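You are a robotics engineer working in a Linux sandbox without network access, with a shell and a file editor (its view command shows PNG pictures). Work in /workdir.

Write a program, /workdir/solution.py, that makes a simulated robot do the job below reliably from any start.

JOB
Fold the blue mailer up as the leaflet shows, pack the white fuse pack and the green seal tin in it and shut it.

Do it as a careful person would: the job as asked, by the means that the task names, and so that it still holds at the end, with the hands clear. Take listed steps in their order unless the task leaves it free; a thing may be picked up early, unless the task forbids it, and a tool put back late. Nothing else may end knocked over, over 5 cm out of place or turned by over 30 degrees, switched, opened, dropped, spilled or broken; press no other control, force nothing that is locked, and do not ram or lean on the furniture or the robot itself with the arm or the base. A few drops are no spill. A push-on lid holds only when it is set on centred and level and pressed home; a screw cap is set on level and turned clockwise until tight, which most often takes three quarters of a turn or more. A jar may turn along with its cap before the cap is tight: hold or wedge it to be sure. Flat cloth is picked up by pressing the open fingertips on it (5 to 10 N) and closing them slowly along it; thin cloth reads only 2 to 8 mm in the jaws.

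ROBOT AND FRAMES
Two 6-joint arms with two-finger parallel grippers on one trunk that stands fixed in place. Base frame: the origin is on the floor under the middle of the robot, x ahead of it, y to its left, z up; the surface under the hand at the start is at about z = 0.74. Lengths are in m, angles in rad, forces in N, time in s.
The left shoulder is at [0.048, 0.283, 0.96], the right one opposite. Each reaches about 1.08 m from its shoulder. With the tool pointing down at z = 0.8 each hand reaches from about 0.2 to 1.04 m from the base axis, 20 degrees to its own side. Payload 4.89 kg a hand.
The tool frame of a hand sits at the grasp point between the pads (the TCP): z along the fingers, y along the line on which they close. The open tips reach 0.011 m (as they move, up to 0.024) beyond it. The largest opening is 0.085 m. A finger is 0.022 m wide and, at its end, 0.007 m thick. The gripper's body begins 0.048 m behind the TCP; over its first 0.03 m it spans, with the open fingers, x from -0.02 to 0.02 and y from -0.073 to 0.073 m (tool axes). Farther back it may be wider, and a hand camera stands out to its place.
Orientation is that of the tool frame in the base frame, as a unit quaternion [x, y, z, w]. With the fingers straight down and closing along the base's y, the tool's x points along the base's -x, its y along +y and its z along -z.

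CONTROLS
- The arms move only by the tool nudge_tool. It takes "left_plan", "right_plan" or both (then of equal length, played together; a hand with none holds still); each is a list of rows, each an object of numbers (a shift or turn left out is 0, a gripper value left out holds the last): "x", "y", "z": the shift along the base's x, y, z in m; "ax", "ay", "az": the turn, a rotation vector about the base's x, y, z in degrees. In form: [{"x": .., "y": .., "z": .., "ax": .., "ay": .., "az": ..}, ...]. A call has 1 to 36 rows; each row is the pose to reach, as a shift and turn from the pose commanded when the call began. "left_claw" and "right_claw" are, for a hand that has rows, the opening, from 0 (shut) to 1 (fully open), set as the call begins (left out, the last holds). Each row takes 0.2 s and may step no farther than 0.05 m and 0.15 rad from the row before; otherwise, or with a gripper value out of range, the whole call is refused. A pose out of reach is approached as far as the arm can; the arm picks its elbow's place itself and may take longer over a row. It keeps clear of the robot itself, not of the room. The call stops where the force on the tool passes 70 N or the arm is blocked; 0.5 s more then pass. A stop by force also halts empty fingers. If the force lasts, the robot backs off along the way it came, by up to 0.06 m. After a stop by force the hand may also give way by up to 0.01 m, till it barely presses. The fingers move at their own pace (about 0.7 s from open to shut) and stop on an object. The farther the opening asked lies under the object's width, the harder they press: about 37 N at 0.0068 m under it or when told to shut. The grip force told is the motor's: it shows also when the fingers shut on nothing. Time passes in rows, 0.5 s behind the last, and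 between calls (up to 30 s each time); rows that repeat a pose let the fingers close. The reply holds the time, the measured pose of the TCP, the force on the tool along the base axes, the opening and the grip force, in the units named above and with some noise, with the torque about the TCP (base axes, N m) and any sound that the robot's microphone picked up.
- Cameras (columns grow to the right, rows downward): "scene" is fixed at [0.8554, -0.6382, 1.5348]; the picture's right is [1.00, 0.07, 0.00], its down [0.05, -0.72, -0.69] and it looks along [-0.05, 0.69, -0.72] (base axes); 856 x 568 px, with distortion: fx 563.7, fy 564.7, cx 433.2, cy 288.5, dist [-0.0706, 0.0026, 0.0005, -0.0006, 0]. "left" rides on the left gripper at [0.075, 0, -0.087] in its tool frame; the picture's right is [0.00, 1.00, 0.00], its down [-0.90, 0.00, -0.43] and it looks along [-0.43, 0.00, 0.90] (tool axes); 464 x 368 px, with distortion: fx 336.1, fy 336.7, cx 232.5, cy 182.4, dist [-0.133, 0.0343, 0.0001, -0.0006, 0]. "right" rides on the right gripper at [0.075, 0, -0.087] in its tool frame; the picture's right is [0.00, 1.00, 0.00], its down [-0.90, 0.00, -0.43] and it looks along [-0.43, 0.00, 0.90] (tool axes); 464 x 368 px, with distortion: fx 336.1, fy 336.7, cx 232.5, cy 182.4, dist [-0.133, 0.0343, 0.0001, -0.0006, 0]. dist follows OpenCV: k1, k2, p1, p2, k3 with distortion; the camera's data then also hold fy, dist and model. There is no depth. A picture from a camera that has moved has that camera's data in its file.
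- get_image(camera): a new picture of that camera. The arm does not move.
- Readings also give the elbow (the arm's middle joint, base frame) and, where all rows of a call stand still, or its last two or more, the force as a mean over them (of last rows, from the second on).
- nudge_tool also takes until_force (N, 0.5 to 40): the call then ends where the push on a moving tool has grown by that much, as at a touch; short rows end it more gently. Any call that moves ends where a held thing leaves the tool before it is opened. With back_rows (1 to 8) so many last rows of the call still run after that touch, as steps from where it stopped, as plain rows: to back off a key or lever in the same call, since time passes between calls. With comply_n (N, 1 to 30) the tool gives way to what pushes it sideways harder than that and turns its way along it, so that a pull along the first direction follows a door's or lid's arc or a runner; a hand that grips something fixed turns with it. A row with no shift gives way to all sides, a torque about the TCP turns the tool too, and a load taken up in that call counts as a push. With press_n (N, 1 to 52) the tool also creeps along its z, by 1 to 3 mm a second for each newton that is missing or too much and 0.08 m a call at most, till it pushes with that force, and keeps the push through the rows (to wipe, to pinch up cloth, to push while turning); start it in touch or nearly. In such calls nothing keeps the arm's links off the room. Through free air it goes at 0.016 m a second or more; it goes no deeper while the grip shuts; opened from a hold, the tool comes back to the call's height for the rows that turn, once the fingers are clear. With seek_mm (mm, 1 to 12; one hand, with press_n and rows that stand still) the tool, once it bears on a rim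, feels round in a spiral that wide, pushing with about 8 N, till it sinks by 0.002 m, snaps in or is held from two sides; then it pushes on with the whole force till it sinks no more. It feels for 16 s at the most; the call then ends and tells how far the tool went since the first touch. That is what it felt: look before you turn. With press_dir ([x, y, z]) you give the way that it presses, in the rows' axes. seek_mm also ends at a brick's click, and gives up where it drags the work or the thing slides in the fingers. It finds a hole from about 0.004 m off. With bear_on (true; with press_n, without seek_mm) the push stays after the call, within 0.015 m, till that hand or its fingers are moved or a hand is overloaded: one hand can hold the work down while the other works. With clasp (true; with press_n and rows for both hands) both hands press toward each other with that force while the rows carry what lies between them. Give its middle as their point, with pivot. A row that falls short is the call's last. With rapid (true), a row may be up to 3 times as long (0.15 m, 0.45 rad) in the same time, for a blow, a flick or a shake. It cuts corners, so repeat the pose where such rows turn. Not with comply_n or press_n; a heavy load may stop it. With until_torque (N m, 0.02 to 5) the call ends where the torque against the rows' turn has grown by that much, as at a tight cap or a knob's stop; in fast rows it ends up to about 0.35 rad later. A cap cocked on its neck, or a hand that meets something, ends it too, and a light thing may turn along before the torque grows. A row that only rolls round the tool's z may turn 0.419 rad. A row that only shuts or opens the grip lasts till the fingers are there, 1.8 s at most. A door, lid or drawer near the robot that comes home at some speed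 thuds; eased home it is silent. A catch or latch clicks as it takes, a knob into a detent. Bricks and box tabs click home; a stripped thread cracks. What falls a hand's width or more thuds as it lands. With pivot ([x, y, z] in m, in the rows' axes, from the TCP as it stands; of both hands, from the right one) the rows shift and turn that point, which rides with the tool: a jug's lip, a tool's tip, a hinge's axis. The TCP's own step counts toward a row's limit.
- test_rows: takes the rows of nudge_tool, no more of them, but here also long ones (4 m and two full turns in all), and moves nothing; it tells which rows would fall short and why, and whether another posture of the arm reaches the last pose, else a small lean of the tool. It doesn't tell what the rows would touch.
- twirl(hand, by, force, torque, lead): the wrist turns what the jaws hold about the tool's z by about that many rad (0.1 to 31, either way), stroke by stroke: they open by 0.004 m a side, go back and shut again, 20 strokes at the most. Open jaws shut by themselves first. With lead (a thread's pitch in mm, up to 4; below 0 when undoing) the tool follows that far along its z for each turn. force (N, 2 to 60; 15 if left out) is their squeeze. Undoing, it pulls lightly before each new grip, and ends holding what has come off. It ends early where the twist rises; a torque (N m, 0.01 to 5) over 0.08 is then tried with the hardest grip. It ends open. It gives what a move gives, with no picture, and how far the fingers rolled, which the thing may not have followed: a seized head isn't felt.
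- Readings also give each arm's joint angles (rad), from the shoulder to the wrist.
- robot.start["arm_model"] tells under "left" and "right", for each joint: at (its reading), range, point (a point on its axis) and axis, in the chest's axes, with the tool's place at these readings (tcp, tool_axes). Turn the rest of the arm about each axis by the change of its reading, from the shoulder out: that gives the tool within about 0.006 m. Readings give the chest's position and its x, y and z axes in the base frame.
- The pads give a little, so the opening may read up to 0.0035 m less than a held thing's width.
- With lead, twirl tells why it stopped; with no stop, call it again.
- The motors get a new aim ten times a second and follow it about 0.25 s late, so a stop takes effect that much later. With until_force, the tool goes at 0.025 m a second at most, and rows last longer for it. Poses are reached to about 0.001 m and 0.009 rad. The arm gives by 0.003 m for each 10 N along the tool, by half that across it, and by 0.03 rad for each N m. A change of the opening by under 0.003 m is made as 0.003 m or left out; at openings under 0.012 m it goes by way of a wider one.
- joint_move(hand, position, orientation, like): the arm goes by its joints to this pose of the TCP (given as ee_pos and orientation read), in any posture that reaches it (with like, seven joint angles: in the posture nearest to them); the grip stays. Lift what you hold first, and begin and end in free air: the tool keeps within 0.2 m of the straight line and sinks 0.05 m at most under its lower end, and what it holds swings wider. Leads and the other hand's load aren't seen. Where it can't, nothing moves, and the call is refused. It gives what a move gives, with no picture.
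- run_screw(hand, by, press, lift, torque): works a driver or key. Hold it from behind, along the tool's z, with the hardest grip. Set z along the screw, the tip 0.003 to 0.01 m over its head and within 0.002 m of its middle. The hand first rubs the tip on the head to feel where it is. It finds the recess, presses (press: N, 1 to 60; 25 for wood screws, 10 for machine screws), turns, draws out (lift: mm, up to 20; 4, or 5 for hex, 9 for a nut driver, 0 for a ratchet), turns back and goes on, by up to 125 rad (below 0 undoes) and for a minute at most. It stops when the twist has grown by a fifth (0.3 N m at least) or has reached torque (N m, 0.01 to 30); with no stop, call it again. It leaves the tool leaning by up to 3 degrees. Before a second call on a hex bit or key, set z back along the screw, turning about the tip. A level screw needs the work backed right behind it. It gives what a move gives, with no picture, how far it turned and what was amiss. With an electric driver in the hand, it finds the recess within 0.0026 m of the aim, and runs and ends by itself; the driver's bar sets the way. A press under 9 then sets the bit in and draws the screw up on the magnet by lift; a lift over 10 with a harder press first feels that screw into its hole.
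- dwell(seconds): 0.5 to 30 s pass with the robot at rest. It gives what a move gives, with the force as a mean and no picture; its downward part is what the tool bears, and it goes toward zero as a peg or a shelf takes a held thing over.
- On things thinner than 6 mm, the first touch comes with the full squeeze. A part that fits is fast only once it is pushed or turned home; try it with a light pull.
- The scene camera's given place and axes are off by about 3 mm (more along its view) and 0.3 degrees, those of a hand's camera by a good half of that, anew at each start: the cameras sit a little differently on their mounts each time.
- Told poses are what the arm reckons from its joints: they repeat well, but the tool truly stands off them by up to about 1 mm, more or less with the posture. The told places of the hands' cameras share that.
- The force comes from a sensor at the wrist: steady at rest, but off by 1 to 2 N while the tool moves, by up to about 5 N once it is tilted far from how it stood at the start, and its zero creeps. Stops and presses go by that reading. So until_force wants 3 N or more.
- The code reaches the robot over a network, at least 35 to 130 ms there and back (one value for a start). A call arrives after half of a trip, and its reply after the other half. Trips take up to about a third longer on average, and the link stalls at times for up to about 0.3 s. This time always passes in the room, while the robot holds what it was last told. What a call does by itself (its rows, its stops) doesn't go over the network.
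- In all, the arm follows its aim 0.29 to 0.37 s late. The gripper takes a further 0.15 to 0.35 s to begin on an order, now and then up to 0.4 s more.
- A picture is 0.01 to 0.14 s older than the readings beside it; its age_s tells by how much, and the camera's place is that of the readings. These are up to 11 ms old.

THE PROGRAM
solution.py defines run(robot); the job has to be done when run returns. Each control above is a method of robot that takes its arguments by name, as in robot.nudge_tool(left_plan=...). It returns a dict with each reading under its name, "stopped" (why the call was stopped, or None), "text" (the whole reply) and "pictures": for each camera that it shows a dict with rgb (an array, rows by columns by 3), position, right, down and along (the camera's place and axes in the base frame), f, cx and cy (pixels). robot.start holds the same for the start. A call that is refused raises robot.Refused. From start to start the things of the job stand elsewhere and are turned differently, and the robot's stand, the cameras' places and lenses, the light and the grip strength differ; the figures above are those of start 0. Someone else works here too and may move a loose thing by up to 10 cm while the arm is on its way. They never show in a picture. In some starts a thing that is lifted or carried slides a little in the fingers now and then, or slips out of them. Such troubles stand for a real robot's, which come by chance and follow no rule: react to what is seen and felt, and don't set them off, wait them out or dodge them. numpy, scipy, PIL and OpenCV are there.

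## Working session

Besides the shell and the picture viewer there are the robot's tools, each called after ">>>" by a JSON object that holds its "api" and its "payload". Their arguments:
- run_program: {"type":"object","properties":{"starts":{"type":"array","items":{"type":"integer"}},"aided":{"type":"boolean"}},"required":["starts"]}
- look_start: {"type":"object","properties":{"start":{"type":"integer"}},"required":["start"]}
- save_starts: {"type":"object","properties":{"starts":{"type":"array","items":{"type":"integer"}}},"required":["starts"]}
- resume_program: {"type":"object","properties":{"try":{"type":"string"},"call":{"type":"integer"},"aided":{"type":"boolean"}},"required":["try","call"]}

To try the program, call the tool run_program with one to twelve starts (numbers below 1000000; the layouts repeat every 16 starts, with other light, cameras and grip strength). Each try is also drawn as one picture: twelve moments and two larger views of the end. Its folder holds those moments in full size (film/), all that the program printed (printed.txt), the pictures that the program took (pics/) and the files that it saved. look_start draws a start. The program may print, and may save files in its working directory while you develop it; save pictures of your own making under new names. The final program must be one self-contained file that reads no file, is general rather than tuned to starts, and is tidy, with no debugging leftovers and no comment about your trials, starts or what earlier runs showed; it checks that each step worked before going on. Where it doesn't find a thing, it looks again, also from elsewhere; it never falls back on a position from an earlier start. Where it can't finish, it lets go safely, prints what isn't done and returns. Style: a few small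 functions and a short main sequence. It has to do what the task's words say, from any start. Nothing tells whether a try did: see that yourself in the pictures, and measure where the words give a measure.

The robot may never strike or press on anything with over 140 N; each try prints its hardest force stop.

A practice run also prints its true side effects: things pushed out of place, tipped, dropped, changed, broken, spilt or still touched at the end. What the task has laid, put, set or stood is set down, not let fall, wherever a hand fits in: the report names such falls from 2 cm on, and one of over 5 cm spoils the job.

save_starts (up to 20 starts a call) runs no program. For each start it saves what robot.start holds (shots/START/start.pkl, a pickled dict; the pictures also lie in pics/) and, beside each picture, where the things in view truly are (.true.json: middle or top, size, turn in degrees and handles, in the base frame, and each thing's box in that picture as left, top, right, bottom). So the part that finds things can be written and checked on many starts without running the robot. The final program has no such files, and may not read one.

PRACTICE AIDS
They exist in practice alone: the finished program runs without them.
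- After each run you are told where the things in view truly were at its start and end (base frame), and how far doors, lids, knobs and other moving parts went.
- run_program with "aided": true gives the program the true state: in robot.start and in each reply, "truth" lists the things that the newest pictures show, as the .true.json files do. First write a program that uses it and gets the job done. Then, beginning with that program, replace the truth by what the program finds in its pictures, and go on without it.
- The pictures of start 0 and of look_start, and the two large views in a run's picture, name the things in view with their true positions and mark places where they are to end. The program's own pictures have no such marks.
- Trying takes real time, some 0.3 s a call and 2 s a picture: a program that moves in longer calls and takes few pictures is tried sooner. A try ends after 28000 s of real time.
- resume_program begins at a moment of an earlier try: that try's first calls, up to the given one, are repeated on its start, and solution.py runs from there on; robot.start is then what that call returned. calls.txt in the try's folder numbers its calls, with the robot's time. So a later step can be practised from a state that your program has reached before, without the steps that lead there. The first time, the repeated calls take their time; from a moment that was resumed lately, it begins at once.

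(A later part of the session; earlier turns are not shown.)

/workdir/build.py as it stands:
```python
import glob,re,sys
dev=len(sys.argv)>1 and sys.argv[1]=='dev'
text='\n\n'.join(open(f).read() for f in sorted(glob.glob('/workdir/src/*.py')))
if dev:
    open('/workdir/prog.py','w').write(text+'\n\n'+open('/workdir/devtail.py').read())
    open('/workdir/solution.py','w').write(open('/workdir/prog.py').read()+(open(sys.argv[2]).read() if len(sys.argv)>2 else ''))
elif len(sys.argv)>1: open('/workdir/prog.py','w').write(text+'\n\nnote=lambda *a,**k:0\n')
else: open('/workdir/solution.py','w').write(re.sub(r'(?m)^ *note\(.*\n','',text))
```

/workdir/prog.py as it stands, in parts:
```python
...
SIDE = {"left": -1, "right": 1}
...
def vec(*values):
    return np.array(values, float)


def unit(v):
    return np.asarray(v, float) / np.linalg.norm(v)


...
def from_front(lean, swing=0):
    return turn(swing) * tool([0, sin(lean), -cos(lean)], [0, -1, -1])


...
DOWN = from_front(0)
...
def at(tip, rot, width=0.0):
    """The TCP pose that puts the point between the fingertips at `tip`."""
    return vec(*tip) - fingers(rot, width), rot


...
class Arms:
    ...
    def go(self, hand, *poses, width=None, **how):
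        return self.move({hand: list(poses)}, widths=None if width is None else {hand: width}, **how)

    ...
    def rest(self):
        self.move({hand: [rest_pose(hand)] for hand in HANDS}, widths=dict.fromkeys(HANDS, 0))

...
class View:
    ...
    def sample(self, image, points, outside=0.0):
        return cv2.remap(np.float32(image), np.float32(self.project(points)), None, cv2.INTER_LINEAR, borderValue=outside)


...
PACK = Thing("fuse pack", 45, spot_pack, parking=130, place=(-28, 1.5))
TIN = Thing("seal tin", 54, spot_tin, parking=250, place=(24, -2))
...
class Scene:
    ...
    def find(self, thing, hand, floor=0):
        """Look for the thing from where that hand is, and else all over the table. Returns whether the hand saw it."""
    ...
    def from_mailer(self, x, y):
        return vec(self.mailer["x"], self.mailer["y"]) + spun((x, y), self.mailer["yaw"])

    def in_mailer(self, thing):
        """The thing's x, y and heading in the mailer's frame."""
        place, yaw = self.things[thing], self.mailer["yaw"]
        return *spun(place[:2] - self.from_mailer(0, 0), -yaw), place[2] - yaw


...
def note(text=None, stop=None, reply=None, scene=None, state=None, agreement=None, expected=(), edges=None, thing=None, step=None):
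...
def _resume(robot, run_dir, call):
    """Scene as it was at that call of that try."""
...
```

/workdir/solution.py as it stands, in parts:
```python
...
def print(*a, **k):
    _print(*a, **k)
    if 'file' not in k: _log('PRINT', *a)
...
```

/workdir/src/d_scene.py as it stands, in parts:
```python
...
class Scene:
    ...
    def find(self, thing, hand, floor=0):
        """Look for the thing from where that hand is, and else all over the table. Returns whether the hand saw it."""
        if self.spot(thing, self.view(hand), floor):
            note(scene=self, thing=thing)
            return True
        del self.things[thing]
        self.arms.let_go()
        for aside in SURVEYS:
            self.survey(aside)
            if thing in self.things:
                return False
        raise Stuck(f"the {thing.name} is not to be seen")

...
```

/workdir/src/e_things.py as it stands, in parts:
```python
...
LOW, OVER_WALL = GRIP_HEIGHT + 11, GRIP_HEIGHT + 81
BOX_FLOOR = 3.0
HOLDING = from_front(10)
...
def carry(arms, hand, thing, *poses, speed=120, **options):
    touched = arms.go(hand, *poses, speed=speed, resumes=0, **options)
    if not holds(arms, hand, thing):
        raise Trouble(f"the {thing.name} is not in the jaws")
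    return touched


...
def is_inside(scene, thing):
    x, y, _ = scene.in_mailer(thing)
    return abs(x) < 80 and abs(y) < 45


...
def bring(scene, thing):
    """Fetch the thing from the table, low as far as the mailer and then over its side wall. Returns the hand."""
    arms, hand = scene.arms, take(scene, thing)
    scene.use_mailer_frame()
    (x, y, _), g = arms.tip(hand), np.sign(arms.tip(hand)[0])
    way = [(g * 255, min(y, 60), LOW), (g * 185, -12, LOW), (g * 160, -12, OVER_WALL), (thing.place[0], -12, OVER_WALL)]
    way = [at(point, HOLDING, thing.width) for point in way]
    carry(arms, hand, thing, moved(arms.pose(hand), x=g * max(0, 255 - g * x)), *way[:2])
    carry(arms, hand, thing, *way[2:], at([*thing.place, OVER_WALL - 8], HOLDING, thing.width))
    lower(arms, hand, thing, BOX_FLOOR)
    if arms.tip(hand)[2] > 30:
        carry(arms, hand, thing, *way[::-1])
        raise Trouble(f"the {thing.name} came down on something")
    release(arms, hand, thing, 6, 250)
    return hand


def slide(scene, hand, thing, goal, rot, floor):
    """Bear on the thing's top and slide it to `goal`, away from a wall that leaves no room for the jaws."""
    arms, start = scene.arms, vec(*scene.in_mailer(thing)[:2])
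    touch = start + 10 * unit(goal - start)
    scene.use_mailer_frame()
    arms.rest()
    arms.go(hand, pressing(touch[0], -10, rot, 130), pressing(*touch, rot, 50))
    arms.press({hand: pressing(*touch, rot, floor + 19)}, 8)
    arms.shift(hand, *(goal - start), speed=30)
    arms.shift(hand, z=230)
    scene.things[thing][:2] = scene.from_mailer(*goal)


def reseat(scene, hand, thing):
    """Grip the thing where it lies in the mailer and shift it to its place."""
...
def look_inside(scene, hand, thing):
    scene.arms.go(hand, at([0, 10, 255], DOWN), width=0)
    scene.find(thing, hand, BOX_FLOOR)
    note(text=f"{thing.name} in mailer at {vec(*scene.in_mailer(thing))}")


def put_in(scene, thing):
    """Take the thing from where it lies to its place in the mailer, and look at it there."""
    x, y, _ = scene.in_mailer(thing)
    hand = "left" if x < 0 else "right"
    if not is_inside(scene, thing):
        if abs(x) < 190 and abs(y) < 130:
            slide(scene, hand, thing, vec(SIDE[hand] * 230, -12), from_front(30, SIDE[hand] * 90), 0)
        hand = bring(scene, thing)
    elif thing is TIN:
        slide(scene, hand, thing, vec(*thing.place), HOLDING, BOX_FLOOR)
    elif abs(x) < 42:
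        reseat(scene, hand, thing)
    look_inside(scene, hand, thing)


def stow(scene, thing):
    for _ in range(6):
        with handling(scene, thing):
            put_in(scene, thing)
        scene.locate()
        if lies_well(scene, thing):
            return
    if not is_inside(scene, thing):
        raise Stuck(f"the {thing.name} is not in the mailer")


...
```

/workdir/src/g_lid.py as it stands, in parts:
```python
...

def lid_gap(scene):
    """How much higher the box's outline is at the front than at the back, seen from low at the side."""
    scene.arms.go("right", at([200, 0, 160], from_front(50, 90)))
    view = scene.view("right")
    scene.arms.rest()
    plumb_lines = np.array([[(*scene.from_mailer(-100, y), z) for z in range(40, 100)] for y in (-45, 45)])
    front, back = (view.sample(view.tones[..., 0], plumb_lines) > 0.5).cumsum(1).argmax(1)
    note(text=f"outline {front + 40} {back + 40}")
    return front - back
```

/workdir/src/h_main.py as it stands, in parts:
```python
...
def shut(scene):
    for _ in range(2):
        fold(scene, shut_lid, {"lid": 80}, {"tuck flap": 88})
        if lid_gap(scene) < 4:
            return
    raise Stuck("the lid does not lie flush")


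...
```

>>> {"api": "run_program", "payload": {"starts": [48,49,50,51,54], "aided": true}}

```text
start 48: the program ran to its end; ended at 845 s after 424 calls; force stops 0; side effects: kit seals was dropped, not set down; green seal tin was let fall 6 cm into its place; picture: runs/059_start48/film.png
truly, at the start (base frame, m): blue mailer middle [0.848, 0.099, 0.741], turned 125.0 degrees; white fuse pack middle [0.86, 0.373, 0.749], turned 157.0 degrees; blue mailer inside top [0.844, 0.097, 0.743], turned 125.0 degrees; green seal tin middle [0.828, -0.282, 0.749], turned -148.0 degrees; blue mailer right inner wall middle [0.735, 0.263, 0.741], turned to 0.0 degrees (shut 90.0, open 0.0); blue mailer right wall top middle [0.754, 0.235, 0.741], turned to 0.0 degrees (shut 90.0, open 0.0); blue mailer left lid wing middle [0.762, -0.094, 0.741], turned to 0.0 degrees (shut 90.0, open 0.0); blue mailer right back ear middle [0.706, 0.148, 0.741], turned to 0.0 degrees (shut 90.0, open 0.0); blue mailer right outer wall middle [0.774, 0.206, 0.741], turned to -0.0 degrees (shut 90.0, open 0.0); blue mailer tuck flap middle [0.63, -0.051, 0.741], turned to -0.0 degrees (shut 90.0, open 0.0); blue mailer right lid wing middle [0.637, 0.088, 0.741], turned to 0.0 degrees (shut 90.0, open 0.0); blue mailer lid middle [0.7, -0.003, 0.741], turned to -0.0 degrees (shut 90.0, open 0.0); blue mailer left back ear middle [0.843, -0.052, 0.741], turned to 0.0 degrees (shut 90.0, open 0.0); blue mailer right front ear middle [0.853, 0.249, 0.741], turned to -0.0 degrees (shut 90.0, open 0.0); blue mailer back wall middle [0.773, 0.047, 0.741], turned to -0.0 degrees (shut 90.0, open 0.0); blue mailer left wall top middle [0.941, -0.037, 0.741], turned to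 0.0 degrees (shut 90.0, open 0.0)
truly, at the end (base frame, m): blue mailer left wall top middle [0.722, 0.078, 0.805], turned to 86.8 degrees (shut 90.0, open 0.0); blue mailer right wall top middle [0.727, -0.112, 0.805], turned to 88.2 degrees (shut 90.0, open 0.0); blue mailer left lid wing middle [0.723, 0.07, 0.779], turned to 89.1 degrees (shut 90.0, open 0.0); blue mailer left outer wall middle [0.722, 0.081, 0.773], turned to 89.6 degrees (shut 90.0, open 0.0); blue mailer right lid wing middle [0.728, -0.105, 0.779], turned to 89.1 degrees (shut 90.0, open 0.0); blue mailer right outer wall middle [0.728, -0.116, 0.773], turned to 89.6 degrees (shut 90.0, open 0.0); blue mailer left inner wall middle [0.722, 0.074, 0.774], turned to 92.5 degrees (shut 90.0, open 0.0); blue mailer right inner wall middle [0.727, -0.109, 0.774], turned to 91.2 degrees (shut 90.0, open 0.0); blue mailer lid middle [0.725, -0.017, 0.802], turned to 91.1 degrees (shut 90.0, open 0.0); blue mailer front wall middle [0.666, -0.019, 0.773], turned to 89.2 degrees (shut 90.0, open 0.0); blue mailer tuck flap middle [0.669, -0.019, 0.772], turned to 88.5 degrees (shut 90.0, open 0.0); blue mailer back wall middle [0.783, -0.016, 0.773], turned to 91.2 degrees (shut 90.0, open 0.0)
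truly, parts that move: blue mailer right inner wall turns from 90 (shut) to 0 (open) degrees: 0 at the start, 0 to 108.8 on the way, 91.2 at the end; blue mailer right wall top turns from 90 (shut) to 0 (open) degrees: 0 at the start, 0 to 99.5 on the way, 88.2 at the end; blue mailer left lid wing turns from 90 (shut) to 0 (open) degrees: 0 at the start, 0 to 150.2 on the way, 89.1 at the end; blue mailer right back ear turns from 90 (shut) to 0 (open) degrees: 0 at the start, -38.7 to 158.6 on the way, 89.5 at the end; blue mailer right outer wall turns from 90 (shut) to 0 (open) degrees: -0 at the start, -0 to 90.4 on the way, 89.6 at the end; blue mailer tuck flap turns from 90 (shut) to 0 (open) degrees: -0 at the start, -0 to 115 on the way, 88.5 at the end; blue mailer right lid wing turns from 90 (shut) to 0 (open) degrees: 0 at the start, -7.6 to 150.2 on the way, 89.1 at the end; blue mailer lid turns from 90 (shut) to 0 (open) degrees: -0 at the start, -11.2 to 91.1 on the way, 91.1 at the end
Backing off: INJECTED drop of fuse pack at 35 85.5
Backing off: INJECTED drop of seal tin at 70 85.5
The mailer is folded, packed and shut.

start 49: the program ran to its end; ended at 931 s after 474 calls; force stops 0; side effects: none; picture: runs/059_start49/film.png
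truly, at the start (base frame, m): blue mailer middle [0.876, -0.017, 0.741], turned 71.0 degrees; white fuse pack middle [0.774, 0.336, 0.749], turned 82.0 degrees; blue mailer inside top [0.872, -0.016, 0.743], turned 71.0 degrees; green seal tin middle [0.655, -0.207, 0.749], turned 48.0 degrees; blue mailer right lid wing middle [0.74, 0.145, 0.741], turned to 0.0 degrees (shut 90.0, open 0.0); blue mailer left lid wing middle [0.67, -0.065, 0.741], turned to 0.0 degrees (shut 90.0, open 0.0); blue mailer tuck flap middle [0.625, 0.067, 0.741], turned to -0.0 degrees (shut 90.0, open 0.0); blue mailer lid middle [0.706, 0.04, 0.741], turned to -0.0 degrees (shut 90.0, open 0.0); blue mailer right back ear middle [0.83, 0.126, 0.741], turned to 0.0 degrees (shut 90.0, open 0.0); blue mailer left back ear middle [0.753, -0.104, 0.741], turned to 0.0 degrees (shut 90.0, open 0.0); blue mailer back wall middle [0.79, 0.011, 0.741], turned to -0.0 degrees (shut 90.0, open 0.0); blue mailer left inner wall middle [0.812, -0.206, 0.741], turned to 0.0 degrees (shut 90.0, open 0.0); blue mailer left wall top middle [0.823, -0.174, 0.741], turned to 0.0 degrees (shut 90.0, open 0.0); blue mailer right wall top middle [0.928, 0.139, 0.741], turned to 0.0 degrees (shut 90.0, open 0.0); blue mailer right outer wall middle [0.917, 0.106, 0.741], turned to -0.0 degrees (shut 90.0, open 0.0); blue mailer right inner wall middle [0.939, 0.171, 0.741], turned to 0.0 degrees (shut 90.0, open 0.0)
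truly, at the end (base frame, m): blue mailer left wall top middle [0.711, 0.097, 0.805], turned to 90.2 degrees (shut 90.0, open 0.0); blue mailer right wall top middle [0.715, -0.094, 0.805], turned to 85.6 degrees (shut 90.0, open 0.0); blue mailer left lid wing middle [0.712, 0.089, 0.779], turned to 89.1 degrees (shut 90.0, open 0.0); blue mailer left outer wall middle [0.711, 0.1, 0.773], turned to 89.6 degrees (shut 90.0, open 0.0); blue mailer right lid wing middle [0.715, -0.086, 0.779], turned to 89.1 degrees (shut 90.0, open 0.0); blue mailer right outer wall middle [0.715, -0.097, 0.773], turned to 89.6 degrees (shut 90.0, open 0.0); blue mailer left inner wall middle [0.711, 0.093, 0.773], turned to 89.1 degrees (shut 90.0, open 0.0); blue mailer right inner wall middle [0.714, -0.09, 0.774], turned to 93.7 degrees (shut 90.0, open 0.0); blue mailer lid middle [0.713, 0.001, 0.802], turned to 91.2 degrees (shut 90.0, open 0.0); blue mailer front wall middle [0.653, 0.0, 0.773], turned to 89.3 degrees (shut 90.0, open 0.0); blue mailer tuck flap middle [0.656, 0.0, 0.772], turned to 88.3 degrees (shut 90.0, open 0.0); blue mailer back wall middle [0.771, 0.002, 0.773], turned to 91.0 degrees (shut 90.0, open 0.0)
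truly, parts that move: blue mailer right lid wing turns from 90 (shut) to 0 (open) degrees: 0 at the start, -7.6 to 147.9 on the way, 89.1 at the end; blue mailer left lid wing turns from 90 (shut) to 0 (open) degrees: 0 at the start, 0 to 150.9 on the way, 89.1 at the end; blue mailer tuck flap turns from 90 (shut) to 0 (open) degrees: -0 at the start, -0 to 115.6 on the way, 88.3 at the end; blue mailer lid turns from 90 (shut) to 0 (open) degrees: -0 at the start, -11.7 to 91.3 on the way, 91.2 at the end; blue mailer right back ear turns from 90 (shut) to 0 (open) degrees: 0 at the start, -39.1 to 156.5 on the way, 89.5 at the end; blue mailer left back ear turns from 90 (shut) to 0 (open) degrees: 0 at the start, -39.1 to 157.4 on the way, 89.5 at the end; blue mailer back wall turns from 90 (shut) to 0 (open) degrees: -0 at the start, -0.7 to 149.5 on the way, 91 at the end; blue mailer left inner wall turns from 90 (shut) to 0 (open) degrees: 0 at the start, 0 to 109.9 on the way, 89.1 at the end
Backing off: INJECTED drop of fuse pack at 165 70
Backing off: the fingers came down on something at the fuse pack
Backing off: INJECTED drop of seal tin at 170 55
The mailer is folded, packed and shut.

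start 50: the program ran to its end; ended at 884 s after 454 calls; force stops 0; side effects: none; picture: runs/059_start50/film.png
truly, at the start (base frame, m): blue mailer middle [0.76, 0.046, 0.741], turned -66.0 degrees; white fuse pack middle [0.774, 0.35, 0.749], turned 48.0 degrees; blue mailer inside top [0.764, 0.048, 0.743], turned -66.0 degrees; green seal tin middle [0.8, -0.289, 0.749], turned 148.0 degrees; blue mailer left inner wall middle [0.679, 0.228, 0.741], turned to 0.0 degrees (shut 90.0, open 0.0); blue mailer left wall top middle [0.693, 0.197, 0.741], turned to 0.0 degrees (shut 90.0, open 0.0); blue mailer left outer wall middle [0.707, 0.165, 0.741], turned to -0.0 degrees (shut 90.0, open 0.0); blue mailer left front ear middle [0.629, 0.121, 0.741], turned to -0.0 degrees (shut 90.0, open 0.0); blue mailer left back ear middle [0.792, 0.194, 0.741], turned to 0.0 degrees (shut 90.0, open 0.0); blue mailer left lid wing middle [0.879, 0.221, 0.741], turned to 0.0 degrees (shut 90.0, open 0.0); blue mailer front wall middle [0.678, 0.01, 0.741], turned to 0.0 degrees (shut 90.0, open 0.0); blue mailer back wall middle [0.843, 0.084, 0.741], turned to -0.0 degrees (shut 90.0, open 0.0); blue mailer lid middle [0.924, 0.12, 0.741], turned to -0.0 degrees (shut 90.0, open 0.0); blue mailer right front ear middle [0.728, -0.101, 0.741], turned to -0.0 degrees (shut 90.0, open 0.0); blue mailer tuck flap middle [1.002, 0.155, 0.741], turned to -0.0 degrees (shut 90.0, open 0.0)
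truly, at the end (base frame, m): blue mailer left wall top middle [0.696, 0.12, 0.805], turned to 88.6 degrees (shut 90.0, open 0.0); blue mailer right wall top middle [0.75, -0.062, 0.805], turned to 88.9 degrees (shut 90.0, open 0.0); blue mailer left lid wing middle [0.699, 0.113, 0.779], turned to 89.1 degrees (shut 90.0, open 0.0); blue mailer left outer wall middle [0.695, 0.124, 0.773], turned to 89.6 degrees (shut 90.0, open 0.0); blue mailer right lid wing middle [0.748, -0.055, 0.779], turned to 89.1 degrees (shut 90.0, open 0.0); blue mailer left inner wall middle [0.697, 0.117, 0.774], turned to 90.8 degrees (shut 90.0, open 0.0); blue mailer right outer wall middle [0.751, -0.065, 0.773], turned to 89.6 degrees (shut 90.0, open 0.0); blue mailer right inner wall middle [0.749, -0.059, 0.774], turned to 90.4 degrees (shut 90.0, open 0.0); blue mailer lid middle [0.723, 0.029, 0.802], turned to 91.2 degrees (shut 90.0, open 0.0); blue mailer front wall middle [0.666, 0.012, 0.773], turned to 89.3 degrees (shut 90.0, open 0.0); blue mailer tuck flap middle [0.669, 0.013, 0.772], turned to 88.4 degrees (shut 90.0, open 0.0); blue mailer back wall middle [0.779, 0.046, 0.773], turned to 91.1 degrees (shut 90.0, open 0.0)
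truly, parts that move: blue mailer left inner wall turns from 90 (shut) to 0 (open) degrees: 0 at the start, 0 to 107.4 on the way, 90.8 at the end; blue mailer left wall top turns from 90 (shut) to 0 (open) degrees: 0 at the start, 0 to 99.3 on the way, 88.6 at the end; blue mailer left outer wall turns from 90 (shut) to 0 (open) degrees: -0 at the start, -0 to 90.4 on the way, 89.6 at the end; blue mailer left front ear turns from 90 (shut) to 0 (open) degrees: -0 at the start, -37.9 to 157 on the way, 89.5 at the end; blue mailer left back ear turns from 90 (shut) to 0 (open) degrees: 0 at the start, -28.3 to 158.6 on the way, 89.5 at the end; blue mailer left lid wing turns from 90 (shut) to 0 (open) degrees: 0 at the start, 0 to 150.8 on the way, 89.1 at the end; blue mailer front wall turns from 90 (shut) to 0 (open) degrees: 0 at the start, -0.9 to 149.3 on the way, 89.3 at the end; blue mailer back wall turns from 90 (shut) to 0 (open) degrees: -0 at the start, -0.6 to 147.1 on the way, 91.1 at the end
Backing off: INJECTED drop of fuse pack at 128 85.5
Backing off: the fuse pack is not in the jaws
Backing off: stopped in row 16 (right hand): the held thing left the tool; the commanded pose is now the measured one
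The mailer is folded, packed and shut.

start 51: the program ran to its end; ended at 841 s after 413 calls; force stops 0; side effects: kit fuses was dropped, not set down; kit seals was dropped, not set down; white fuse pack was let fall 8 cm into its place; green seal tin was let fall 7 cm into its place; picture: runs/059_start51/film.png
truly, at the start (base frame, m): blue mailer middle [0.762, -0.128, 0.741], turned -49.0 degrees; white fuse pack middle [0.778, 0.302, 0.749], turned 98.0 degrees; blue mailer inside top [0.765, -0.125, 0.743], turned -49.0 degrees; green seal tin middle [0.804, -0.399, 0.749], turned -124.0 degrees; blue mailer right front ear middle [0.775, -0.277, 0.741], turned to -0.0 degrees (shut 90.0, open 0.0); blue mailer front wall middle [0.694, -0.187, 0.741], turned to 0.0 degrees (shut 90.0, open 0.0); blue mailer left inner wall middle [0.631, 0.022, 0.741], turned to 0.0 degrees (shut 90.0, open 0.0); blue mailer left back ear middle [0.749, 0.022, 0.741], turned to 0.0 degrees (shut 90.0, open 0.0); blue mailer left lid wing middle [0.825, 0.074, 0.741], turned to 0.0 degrees (shut 90.0, open 0.0); blue mailer left wall top middle [0.653, -0.004, 0.741], turned to 0.0 degrees (shut 90.0, open 0.0); blue mailer right wall top middle [0.871, -0.251, 0.741], turned to 0.0 degrees (shut 90.0, open 0.0); blue mailer right outer wall middle [0.848, -0.225, 0.741], turned to -0.0 degrees (shut 90.0, open 0.0); blue mailer right inner wall middle [0.893, -0.277, 0.741], turned to 0.0 degrees (shut 90.0, open 0.0); blue mailer left outer wall middle [0.676, -0.03, 0.741], turned to -0.0 degrees (shut 90.0, open 0.0); blue mailer left front ear middle [0.615, -0.095, 0.741], turned to -0.0 degrees (shut 90.0, open 0.0); blue mailer right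 back ear middle [0.909, -0.16, 0.741], turned to 0.0 degrees (shut 90.0, open 0.0)
truly, at the end (base frame, m): blue mailer middle [0.711, 0.001, 0.741], turned -90.0 degrees; white fuse pack middle [0.705, 0.059, 0.752], turned -180.0 degrees; blue mailer right wall top middle [0.711, -0.094, 0.805], turned to 87.3 degrees (shut 90.0, open 0.0); blue mailer left wall top middle [0.711, 0.097, 0.804], turned to 90.6 degrees (shut 90.0, open 0.0); blue mailer left lid wing middle [0.708, 0.089, 0.789], turned to 88.8 degrees (shut 90.0, open 0.0); blue mailer right lid wing middle [0.708, -0.086, 0.789], turned to 88.8 degrees (shut 90.0, open 0.0); blue mailer left outer wall middle [0.711, 0.1, 0.773], turned to 89.6 degrees (shut 90.0, open 0.0); blue mailer right outer wall middle [0.711, -0.097, 0.773], turned to 89.6 degrees (shut 90.0, open 0.0); blue mailer left inner wall middle [0.711, 0.093, 0.773], turned to 88.8 degrees (shut 90.0, open 0.0); blue mailer lid middle [0.712, 0.001, 0.812], turned to 81.6 degrees (shut 90.0, open 0.0); blue mailer tuck flap middle [0.655, 0.001, 0.791], turned to 97.0 degrees (shut 90.0, open 0.0); blue mailer front wall middle [0.652, 0.001, 0.773], turned to 89.4 degrees (shut 90.0, open 0.0); blue mailer back wall middle [0.77, 0.001, 0.773], turned to 91.2 degrees (shut 90.0, open 0.0)
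truly, parts that move: blue mailer right front ear turns from 90 (shut) to 0 (open) degrees: -0 at the start, -44.7 to 157.7 on the way, 89.5 at the end; blue mailer front wall turns from 90 (shut) to 0 (open) degrees: 0 at the start, -0.9 to 151 on the way, 89.4 at the end; blue mailer left inner wall turns from 90 (shut) to 0 (open) degrees: 0 at the start, 0 to 107.7 on the way, 88.8 at the end; blue mailer left back ear turns from 90 (shut) to 0 (open) degrees: 0 at the start, -35.8 to 156.9 on the way, 89.5 at the end; blue mailer left lid wing turns from 90 (shut) to 0 (open) degrees: 0 at the start, 0 to 150.7 on the way, 88.8 at the end; blue mailer left wall top turns from 90 (shut) to 0 (open) degrees: 0 at the start, 0 to 99.5 on the way, 90.6 at the end; blue mailer right wall top turns from 90 (shut) to 0 (open) degrees: 0 at the start, 0 to 99.3 on the way, 87.3 at the end; blue mailer right outer wall turns from 90 (shut) to 0 (open) degrees: -0 at the start, -0 to 90.4 on the way, 89.6 at the end
Backing off: INJECTED drop of fuse pack at 62 85.5
Backing off: INJECTED drop of seal tin at 62 85.5
Stopped: the lid does not lie flush. Not done: shut the lid

start 54: the program ran to its end; ended at 879 s after 485 calls; force stops 0; side effects: none; picture: runs/059_start54/film.png
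truly, at the start (base frame, m): blue mailer middle [0.814, -0.127, 0.741], turned 140.0 degrees; white fuse pack middle [0.825, 0.283, 0.749], turned 8.0 degrees; blue mailer inside top [0.811, -0.13, 0.743], turned 140.0 degrees; green seal tin middle [0.652, -0.491, 0.749], turned 42.0 degrees; blue mailer tuck flap middle [0.643, -0.329, 0.741], turned to -0.0 degrees (shut 90.0, open 0.0); blue mailer lid middle [0.698, -0.264, 0.741], turned to -0.0 degrees (shut 90.0, open 0.0); blue mailer right lid wing middle [0.613, -0.193, 0.741], turned to 0.0 degrees (shut 90.0, open 0.0); blue mailer left lid wing middle [0.782, -0.336, 0.741], turned to 0.0 degrees (shut 90.0, open 0.0); blue mailer back wall middle [0.755, -0.196, 0.741], turned to -0.0 degrees (shut 90.0, open 0.0); blue mailer right back ear middle [0.663, -0.117, 0.741], turned to 0.0 degrees (shut 90.0, open 0.0); blue mailer right inner wall middle [0.661, 0.002, 0.741], turned to 0.0 degrees (shut 90.0, open 0.0); blue mailer left back ear middle [0.849, -0.273, 0.741], turned to 0.0 degrees (shut 90.0, open 0.0); blue mailer right wall top middle [0.688, -0.02, 0.741], turned to 0.0 degrees (shut 90.0, open 0.0); blue mailer right outer wall middle [0.714, -0.043, 0.741], turned to -0.0 degrees (shut 90.0, open 0.0); blue mailer right front ear middle [0.778, 0.02, 0.741], turned to -0.0 degrees (shut 90.0, open 0.0)
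truly, at the end (base frame, m): blue mailer middle [0.767, -0.019, 0.741], turned -71.0 degrees; white fuse pack middle [0.753, 0.031, 0.752], turned 21.0 degrees; blue mailer inside top [0.771, -0.018, 0.743], turned -71.0 degrees; green seal tin middle [0.776, -0.04, 0.752], turned 86.0 degrees; blue mailer left lid wing middle [0.788, 0.106, 0.863], turned to 0.6 degrees (shut 90.0, open 0.0); blue mailer tuck flap middle [0.827, 0.002, 0.947], turned to 0.2 degrees (shut 90.0, open 0.0); blue mailer left wall top middle [0.735, 0.071, 0.805], turned to 88.5 degrees (shut 90.0, open 0.0); blue mailer right lid wing middle [0.862, -0.102, 0.863], turned to -0.4 degrees (shut 90.0, open 0.0); blue mailer right wall top middle [0.799, -0.109, 0.804], turned to 90.8 degrees (shut 90.0, open 0.0); blue mailer left outer wall middle [0.734, 0.074, 0.773], turned to 89.6 degrees (shut 90.0, open 0.0); blue mailer left inner wall middle [0.737, 0.067, 0.774], turned to 90.8 degrees (shut 90.0, open 0.0); blue mailer lid middle [0.825, 0.002, 0.862], turned to -1.4 degrees (shut 90.0, open 0.0); blue mailer right front ear middle [0.767, -0.12, 0.772], turned to 89.5 degrees (shut 90.0, open 0.0); blue mailer right outer wall middle [0.8, -0.112, 0.773], turned to 89.6 degrees (shut 90.0, open 0.0); blue mailer right inner wall middle [0.797, -0.105, 0.773], turned to 88.5 degrees (shut 90.0, open 0.0); blue mailer front wall middle [0.711, -0.039, 0.773], turned to 89.6 degrees (shut 90.0, open 0.0)
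truly, parts that move: blue mailer tuck flap turns from 90 (shut) to 0 (open) degrees: -0 at the start, -0 to 1.3 on the way, 0.2 at the end; blue mailer lid turns from 90 (shut) to 0 (open) degrees: -0 at the start, -9.2 to 7.3 on the way, -1.4 at the end; blue mailer right lid wing turns from 90 (shut) to 0 (open) degrees: 0 at the start, -7.7 to 13.6 on the way, -0.4 at the end; blue mailer left lid wing turns from 90 (shut) to 0 (open) degrees: 0 at the start, 0 to 2.5 on the way, 0.6 at the end; blue mailer back wall turns from 90 (shut) to 0 (open) degrees: -0 at the start, -0.6 to 147.8 on the way, 89.5 at the end; blue mailer right back ear turns from 90 (shut) to 0 (open) degrees: 0 at the start, -31.6 to 159.1 on the way, 89.5 at the end; blue mailer right inner wall turns from 90 (shut) to 0 (open) degrees: 0 at the start, 0 to 108.6 on the way, 88.5 at the end; blue mailer left back ear turns from 90 (shut) to 0 (open) degrees: 0 at the start, -31.6 to 158.2 on the way, 89.5 at the end
Backing off: INJECTED drop of fuse pack at 140 85.5
Backing off: the fingers came down on something at the fuse pack
Backing off: the fingers came down on something at the fuse pack
Backing off: the fuse pack is not in the jaws
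Backing off: INJECTED drop of seal tin at 140 85.5
Backing off: right hand out of reach, approached as far as the arm can
Backing off: right hand out of reach, approached as far as the arm can
Backing off: right hand out of reach, approached as far as the arm can
Stopped: the right lid wing did not stay in place. Not done: fold the wings and the tuck flap; shut the lid
```

```bash
cd /workdir
grep -h outline runs/059*/log.txt | cut -c1-30; for s in 54 50; do echo == $s; awk '/STEP 4/{f=1} /STEP 5/{f=0} f' runs/059_start$s/log.txt | grep -vE "key |over |   69 " | sed 's/err (array//' | cut -c1-88 | head -34; done
```

```text
424    outline 64 65 l[ 1 -1  
474    outline 64 64 l[-1  3  
454    outline 66 65 l[1 1 0]w
385    outline 75 66 l[0 1 1]w
411    outline 75 65 l[1 1 1]w
== 54
275 STEP 4 pack the fuse pack and the seal tin
277    saw fuse pack [711.  402.7   0. ] ([-1. ,  2.7]), 9, 0)
279    saw fuse pack [710.5 401.3  -0.2] ([-1.5,  1.3]), 9, 0)
284    HEARD thud
285 PRINT Backing off: INJECTED drop of fuse pack at 140 85.5
290    saw fuse pack [691.  141.7   2.2] ([-0. ,  1.7]), 9, 0)
293 LOC [708.3   1.  -88. ] err [2.3 0.  0. ] ag 0.96    t=564.3
301    saw fuse pack [690.8 143.5   1.8] ([-0.2,  0.5]), 9, 0)
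303    saw fuse pack [690.8 143.7   1.9] ([-0.2,  0.7]), 9, 0)
305    saw fuse pack [690.4 145.1   2.6] ([-0.6,  2.1]), 9, 0)
306 PRINT Backing off: the fingers came down on something at the fuse pack
311    saw fuse pack [691.3 144.3   2. ] ([0.3, 1.3]), 9, 0)
314 LOC [710.3   3.7 -85.5] err [ 2.3 -0.3  0.5] ag 0.96    t=592.9
322    saw fuse pack [690.1 145.4   1.7] ([-0.9,  0.4]), 9, 0)
324    saw fuse pack [690.3 146.4   2.8] ([-0.7,  1.4]), 9, 0)
326    saw fuse pack [690.  145.8   1.6] ([-1. ,  0.8]), 9, 0)
327 PRINT Backing off: the fingers came down on something at the fuse pack
332    saw fuse pack [691.1 146.5   2.7] ([0.1, 1.5]), 9, 0)
335 LOC [714.7  16.3 -81. ] err [2.7 0.3 1. ] ag 0.96    t=623.1
344    saw fuse pack [689.1 147.3   1.9] ([0.1, 0.3]), 9, 0)
346    saw fuse pack [688.6 148.2   2.6] ([-0.4,  1.2]), 9, 0)
348    saw fuse pack [688.9 147.4   1.9] ([-0.1,  0.4]), 9, 0)
351 PRINT Backing off: the fuse pack is not in the jaws
356    saw fuse pack [688.  138.8  -2.8] ([-0. ,  0.8]), 9, 0)
359 LOC [756.8 -20.9 -71.1] err [2.8 0.1 0.9] ag 0.96    t=663.8
368    saw fuse pack [685.3 138.6  -2.7] ([0.3, 0.6]), 9, 0)
370    saw fuse pack [684.7 138.8  -2.8] ([-0.3,  0.8]), 9, 0)
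372    saw fuse pack [684.4 139.3  -2.7] ([-0.6,  1.3]), 9, 0)
378    lowered to [-28.    1.5   7.5] l[-2  0  0]w45 r[ 0  0 -1]w0
383    saw fuse pack [749.3   8.1  18.8] ([-0.7,  1.1]), 12, 0)
383    fuse pack in mailer at [-29.9   2.3  89.9] l[-1  0  0]w0 r[ 0 -1 -1]w0
386 LOC [757.1 -21.1 -71.6] err [ 3.1 -0.1  0.4] ag 0.85    t=706.7
392    saw fuse pack [742.2  29.4  18.8] ([0.2, 0.4]), 12, 0)
392    fuse pack in mailer at [-52.6   1.8  90.4] l[-2  0  1]w0 r[ 0 -1  0]w0
== 50
251 STEP 4 pack the fuse pack and the seal tin
253    saw fuse pack [760.8 399.9  -0.3] ([ 1.8, -0.1]), 9, 0)
255    saw fuse pack [761.  400.8   0.1] ([2. , 0.8]), 9, 0)
261 PRINT Backing off: INJECTED drop of fuse pack at 128 85.5
266    saw fuse pack [709.3 126.4   2.9] ([ 2.3, -0.6]), 9, 0)
269 LOC [725.2  -0.3 -88.3] err [ 3.2 -2.3 -0.3] ag 0.95    t=530.2
278    saw fuse pack [708.6 129.9   2.8] ([ 1.6, -0.1]), 9, 0)
280    saw fuse pack [708.8 130.4   2.6] ([1.8, 0.4]), 9, 0)
282    saw fuse pack [708.6 130.8   2.8] ([1.6, 0.8]), 9, 0)
285 PRINT Backing off: the fuse pack is not in the jaws
291    HEARD thud, thud
303 LOC [714.7  27.8 -76.2] err [ 2.7 -2.2 -0.2] ag 0.95    t=581.0
312    saw fuse pack [648.2 247.5 -58.4] ([ 1.2, -1.5]), 9, 0)
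314    saw fuse pack [648.6 247.6 -57.7] ([ 1.6, -1.4]), 9, 0)
321    lowered to [-27.8   1.3  10.7] l[1 0 1]w45 r[0 0 0]w0
326    saw fuse pack [709.7  54.4  13.1] ([ 2.7, -0.6]), 12, 0)
326    fuse pack in mailer at [-27.    1.5  89.3] l[ 0  1 -1]w0 r[0 0 0]w0
329 LOC [714.5  27.5 -75.9] err [ 2.5 -2.5  0.1] ag 0.86    t=624.2
335    saw fuse pack [703.2  76.9  14.9] ([ 2.2, -0.1]), 12, 0)
335    fuse pack in mailer at [-50.7   1.1  90.7] l[0 1 0]w0 r[0 0 0]w0
338    saw seal tin [ 880.7 -400.4    0. ] ([ 0.7, -2.4]), 9, 0)
340    saw seal tin [ 880.3 -400.3    0. ] ([ 0.3, -2.3]), 9, 0)
344    STOP stopped in row 16 (right hand): the held thing left the tool; the commanded 
344 PRINT Backing off: stopped in row 16 (right hand): the held thing left the tool; the
349    saw seal tin [ 781.5 -154.3    0. ] ([ 1.5, -3.3]), 9, 0)
352 LOC [714.6  27.8 -75.8] err [ 2.6 -2.2  0.2] ag 0.89    t=662.0
354    saw seal tin [ 780.9 -153.9    0. ] ([ 0.9, -2.9]), 9, 0)
356    saw seal tin [ 780.7 -153.7    0. ] ([ 0.7, -2.7]), 9, 0)
363    lowered to [24.  -2.   7.5] l[0 1 0]w0 r[ 0  0 -1]w54
368    saw seal tin [718.7   2.2   0. ] ([ 2.7, -2.8]), 12, 0)
368    seal tin in mailer at [25.9 -2.3 75.8] l[0 1 0]w0 r[-1  0  0]w0
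371 LOC [714.8  27.8 -76.1] err [ 2.8 -2.2 -0.1] ag 0.87    t=692.8
```

```bash
cd /workdir; python3 - <<'EOF'
p='src/e_things.py'; s=open(p).read()
old=s[s.index('def put_in(scene, thing):'):s.index('def stow(scene, thing):')]
new='''def advance(scene, thing):
    """Move the thing from where it lies toward its place in the mailer, and look where it has come to lie."""
    x, y, _ = scene.in_mailer(thing)
    hand = "left" if x < 0 else "right"
    if abs(x) > 175 or abs(y) > 130:
        hand = bring(scene, thing)
    elif not is_inside(scene, thing):
        slide(scene, hand, thing, vec(SIDE[hand] * 220, y), DOWN, 0)
        return scene.find(thing, hand)
    elif thing is TIN:
        slide(scene, hand, thing, vec(*thing.place), HOLDING, BOX_FLOOR)
    elif abs(x) < 42:
        reseat(scene, hand, thing)
    look_inside(scene, hand, thing)


'''
s=s.replace(old,new).replace('            put_in(scene, thing)','            advance(scene, thing)')
s=s.replace('''    scene.things[thing][:2] = scene.from_mailer(*goal)
''','').replace('touch = start + 10 * unit(goal - start)','touch = start + 13 * unit(goal - start)')
open(p,'w').write(s)
p='src/g_lid.py'; s=open(p).read()
old=s[s.index('def lid_gap(scene):'):]
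new='''def lid_is_flush(scene):
    """Whether the box's outline, seen from low at the side, is as high as the walls at both front and back."""
    scene.arms.go("right", at([200, 0, 160], from_front(50, 90)))
    view = scene.view("right")
    scene.arms.rest()
    plumb_lines = np.array([[(*scene.from_mailer(-100, y), z) for z in range(100)] for y in (-45, 45)])
    front, back = (view.sample(view.tones[..., 0], plumb_lines) > 0.5).cumsum(1).argmax(1)
    note(text=f"outline {front} {back}")
    return abs(back - 65) < 7 and abs(front - back) < 5
'''
open(p,'w').write(s.replace(old,new))
p='src/h_main.py'; s=open(p).read()
open(p,'w').write(s.replace('if lid_gap(scene) < 4:','if lid_is_flush(scene):'))
EOF
cat > snip.py <<'EOF'

def run(robot):
    late = robot.start['clock'] > 550
    scene = _resume(robot, *(('059_start54', 293) if late else ('059_start50', 269)))
    press = scene.arms.press
    def spy(poses, force):
        press(poses, force); note(text='pressing')
    scene.arms.press = spy
    stow(scene, PACK)
EOF
python3 build.py dev snip.py && python3 -c "import solution"
```

```text
(no output)
```

>>> {"api": "resume_program", "payload": {"try": "059_start50", "call": 269, "aided": true}}

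```text
start 50: the program ran to its end; ended at 577 s after 30 calls; force stops 0; side effects: none; picture: runs/060_start50/film.png
truly, at the start (base frame, m): blue mailer middle [0.76, 0.046, 0.741], turned -66.0 degrees; white fuse pack middle [0.774, 0.35, 0.749], turned 48.0 degrees; blue mailer inside top [0.764, 0.048, 0.743], turned -66.0 degrees; green seal tin middle [0.8, -0.289, 0.749], turned 148.0 degrees; blue mailer left inner wall middle [0.679, 0.228, 0.741], turned to 0.0 degrees (shut 90.0, open 0.0); blue mailer left wall top middle [0.693, 0.197, 0.741], turned to 0.0 degrees (shut 90.0, open 0.0); blue mailer left outer wall middle [0.707, 0.165, 0.741], turned to -0.0 degrees (shut 90.0, open 0.0); blue mailer left front ear middle [0.629, 0.121, 0.741], turned to -0.0 degrees (shut 90.0, open 0.0); blue mailer left back ear middle [0.792, 0.194, 0.741], turned to 0.0 degrees (shut 90.0, open 0.0); blue mailer left lid wing middle [0.879, 0.221, 0.741], turned to 0.0 degrees (shut 90.0, open 0.0); blue mailer front wall middle [0.678, 0.01, 0.741], turned to 0.0 degrees (shut 90.0, open 0.0); blue mailer back wall middle [0.843, 0.084, 0.741], turned to -0.0 degrees (shut 90.0, open 0.0); blue mailer lid middle [0.924, 0.12, 0.741], turned to -0.0 degrees (shut 90.0, open 0.0); blue mailer right front ear middle [0.728, -0.101, 0.741], turned to -0.0 degrees (shut 90.0, open 0.0); blue mailer tuck flap middle [1.002, 0.155, 0.741], turned to -0.0 degrees (shut 90.0, open 0.0)
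truly, at the end (base frame, m): blue mailer middle [0.722, 0.002, 0.741], turned -88.0 degrees; white fuse pack middle [0.723, 0.028, 0.752], turned 2.0 degrees; blue mailer inside top [0.726, 0.002, 0.743], turned -88.0 degrees; green seal tin middle [0.88, -0.398, 0.749], turned 148.0 degrees; blue mailer left lid wing middle [0.779, 0.115, 0.863], turned to 0.1 degrees (shut 90.0, open 0.0); blue mailer right lid wing middle [0.787, -0.106, 0.863], turned to -0.5 degrees (shut 90.0, open 0.0); blue mailer tuck flap middle [0.785, 0.004, 0.947], turned to 0.0 degrees (shut 90.0, open 0.0); blue mailer left wall top middle [0.719, 0.097, 0.805], turned to 88.6 degrees (shut 90.0, open 0.0); blue mailer right wall top middle [0.726, -0.093, 0.805], turned to 89.0 degrees (shut 90.0, open 0.0); blue mailer right front ear middle [0.693, -0.094, 0.772], turned to 89.5 degrees (shut 90.0, open 0.0); blue mailer left outer wall middle [0.719, 0.101, 0.773], turned to 89.6 degrees (shut 90.0, open 0.0); blue mailer left inner wall middle [0.719, 0.093, 0.774], turned to 90.7 degrees (shut 90.0, open 0.0); blue mailer right outer wall middle [0.726, -0.096, 0.773], turned to 89.6 degrees (shut 90.0, open 0.0); blue mailer right inner wall middle [0.726, -0.089, 0.774], turned to 90.3 degrees (shut 90.0, open 0.0); blue mailer lid middle [0.783, 0.004, 0.862], turned to -0.3 degrees (shut 90.0, open 0.0); blue mailer right back ear middle [0.759, -0.092, 0.772], turned to 89.5 degrees (shut 90.0, open 0.0)
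truly, parts that move: blue mailer left inner wall turns from 90 (shut) to 0 (open) degrees: 0 at the start, 0 to 107.4 on the way, 90.7 at the end; blue mailer left wall top turns from 90 (shut) to 0 (open) degrees: 0 at the start, 0 to 99.3 on the way, 88.6 at the end; blue mailer left outer wall turns from 90 (shut) to 0 (open) degrees: -0 at the start, -0 to 90.4 on the way, 89.6 at the end; blue mailer left front ear turns from 90 (shut) to 0 (open) degrees: -0 at the start, -37.9 to 157 on the way, 89.5 at the end; blue mailer left back ear turns from 90 (shut) to 0 (open) degrees: 0 at the start, -28.3 to 158.6 on the way, 89.5 at the end; blue mailer left lid wing turns from 90 (shut) to 0 (open) degrees: 0 at the start, 0 to 0.1 on the way, 0.1 at the end; blue mailer front wall turns from 90 (shut) to 0 (open) degrees: 0 at the start, -0.9 to 149.3 on the way, 89.4 at the end; blue mailer back wall turns from 90 (shut) to 0 (open) degrees: -0 at the start, -0.6 to 147.1 on the way, 89.3 at the end
```

```bash
cd /workdir; cat runs/060*/log.txt | sed 's/err (array//' | cut -c1-100 | head -30
```

```text
274    pressing l[-1  1  5]w0 r[0 1 0]w0
277    saw fuse pack [706.1 218.9   3.9] ([ 2.1, -0.1]), 9, 0)
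280 LOC [725.   -0.4 -88. ] err [ 3.  -2.4  0. ] ag 0.96    t=546.6
282    saw fuse pack [705.9 219.5   3.9] ([1.9, 0.5]), 9, 0)
284    saw fuse pack [706.1 219.8   3.8] ([2.1, 0.8]), 9, 0)
291    lowered to [-28.    1.4  10.7] l[0 1 2]w45 r[0 0 0]w0
296    saw fuse pack [725.7  27.6   2.4] ([ 2.7, -0.4]), 12, 0)
296    fuse pack in mailer at [-28.    1.7  90.4] l[0 2 0]w0 r[1 0 0]w0
299 LOC [725.5  -0.2 -88. ] err [ 3.5 -2.2 -0. ] ag 0.87    t=576.3
```

```bash
cd /workdir; python3 - <<'EOF'
p='src/e_things.py'; s=open(p).read()
s=s.replace("(g * 160, -12, OVER_WALL), (thing.place[0], -12, OVER_WALL)]","(g * 160, -12, OVER_WALL), (*thing.place, OVER_WALL)]")
s=s.replace("carry(arms, hand, thing, *way[2:], at([*thing.place, OVER_WALL - 8], HOLDING, thing.width))","carry(arms, hand, thing, *way[2:])")
open(p,'w').write(s)
p='src/d_scene.py'; s=open(p).read()
open(p,'w').write(s.replace("del self.things[thing]","self.things.pop(thing, None)"))
EOF
python3 build.py lib; python3 build.py dev && python3 smoke.py 2>&1 | tail -3 | cut -c1-200; python3 build.py; wc -l solution.py; python3 -m pyflakes solution.py 2>&1 | head; python3 - <<'EOF'
import ast,re,collections
src=open('/workdir/solution.py').read(); t=ast.parse(src)
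names=collections.Counter(re.findall(r'[A-Za-z_]\w*',src))
print('once:',[n.name for n in ast.walk(t) if isinstance(n,(ast.FunctionDef,ast.ClassDef)) and names[n.name]<2],[n.id for n in ast.walk(t) if isinstance(n,ast.Name) and names[n.id]<2 and isinstance(n.ctx,ast.Store)])
print('long lines',sum(len(l)>130 for l in src.splitlines()),max(map(len,src.splitlines())))
print(sorted(((n.end_lineno-n.lineno+1,n.name) for n in ast.walk(t) if isinstance(n,ast.FunctionDef)),reverse=True)[:8])
EOF
grep -nE "note|truth|open\(|pickle|#" solution.py | grep -v -- "-----"; sed -n '/^def bring/,/^def slide(/p' solution.py
```

```text
385    outline 45 62 l[0 0 0]w0 r[0 0 0]w0
387 PRINT Stopped: the lid does not lie flush. Not done: shut the lid
Stopped: the lid does not lie flush. Not done: shut the lid
1202 solution.py
python3.13: No module named pyflakes
once: ['run'] []
long lines 3 138
[(46, 'fold_side_wall'), (32, 'fold_back_wall'), (23, 'shut_lid'), (20, 'mailer_panels'), (19, 'play'), (19, 'move'), (18, 'place_mailer'), (17, 'spot_pack')]
813:            # A blank that lies askew is first taken to where it has room, and turned there under a light touch.
817:            # The card lags behind the fingers, so they go farther than it has to.
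def bring(scene, thing):
    """Fetch the thing from the table, low as far as the mailer and then over its side wall. Returns the hand."""
    arms, hand = scene.arms, take(scene, thing)
    scene.use_mailer_frame()
    (x, y, _), g = arms.tip(hand), np.sign(arms.tip(hand)[0])
    way = [(g * 255, min(y, 60), LOW), (g * 185, -12, LOW), (g * 160, -12, OVER_WALL), (*thing.place, OVER_WALL)]
    way = [at(point, HOLDING, thing.width) for point in way]
    carry(arms, hand, thing, moved(arms.pose(hand), x=g * max(0, 255 - g * x)), *way[:2])
    carry(arms, hand, thing, *way[2:])
    lower(arms, hand, thing, BOX_FLOOR)
    if arms.tip(hand)[2] > 30:
        carry(arms, hand, thing, *way[::-1])
        raise Trouble(f"the {thing.name} came down on something")
    release(arms, hand, thing, 6, 250)
    return hand


def slide(scene, hand, thing, goal, rot, floor):
```

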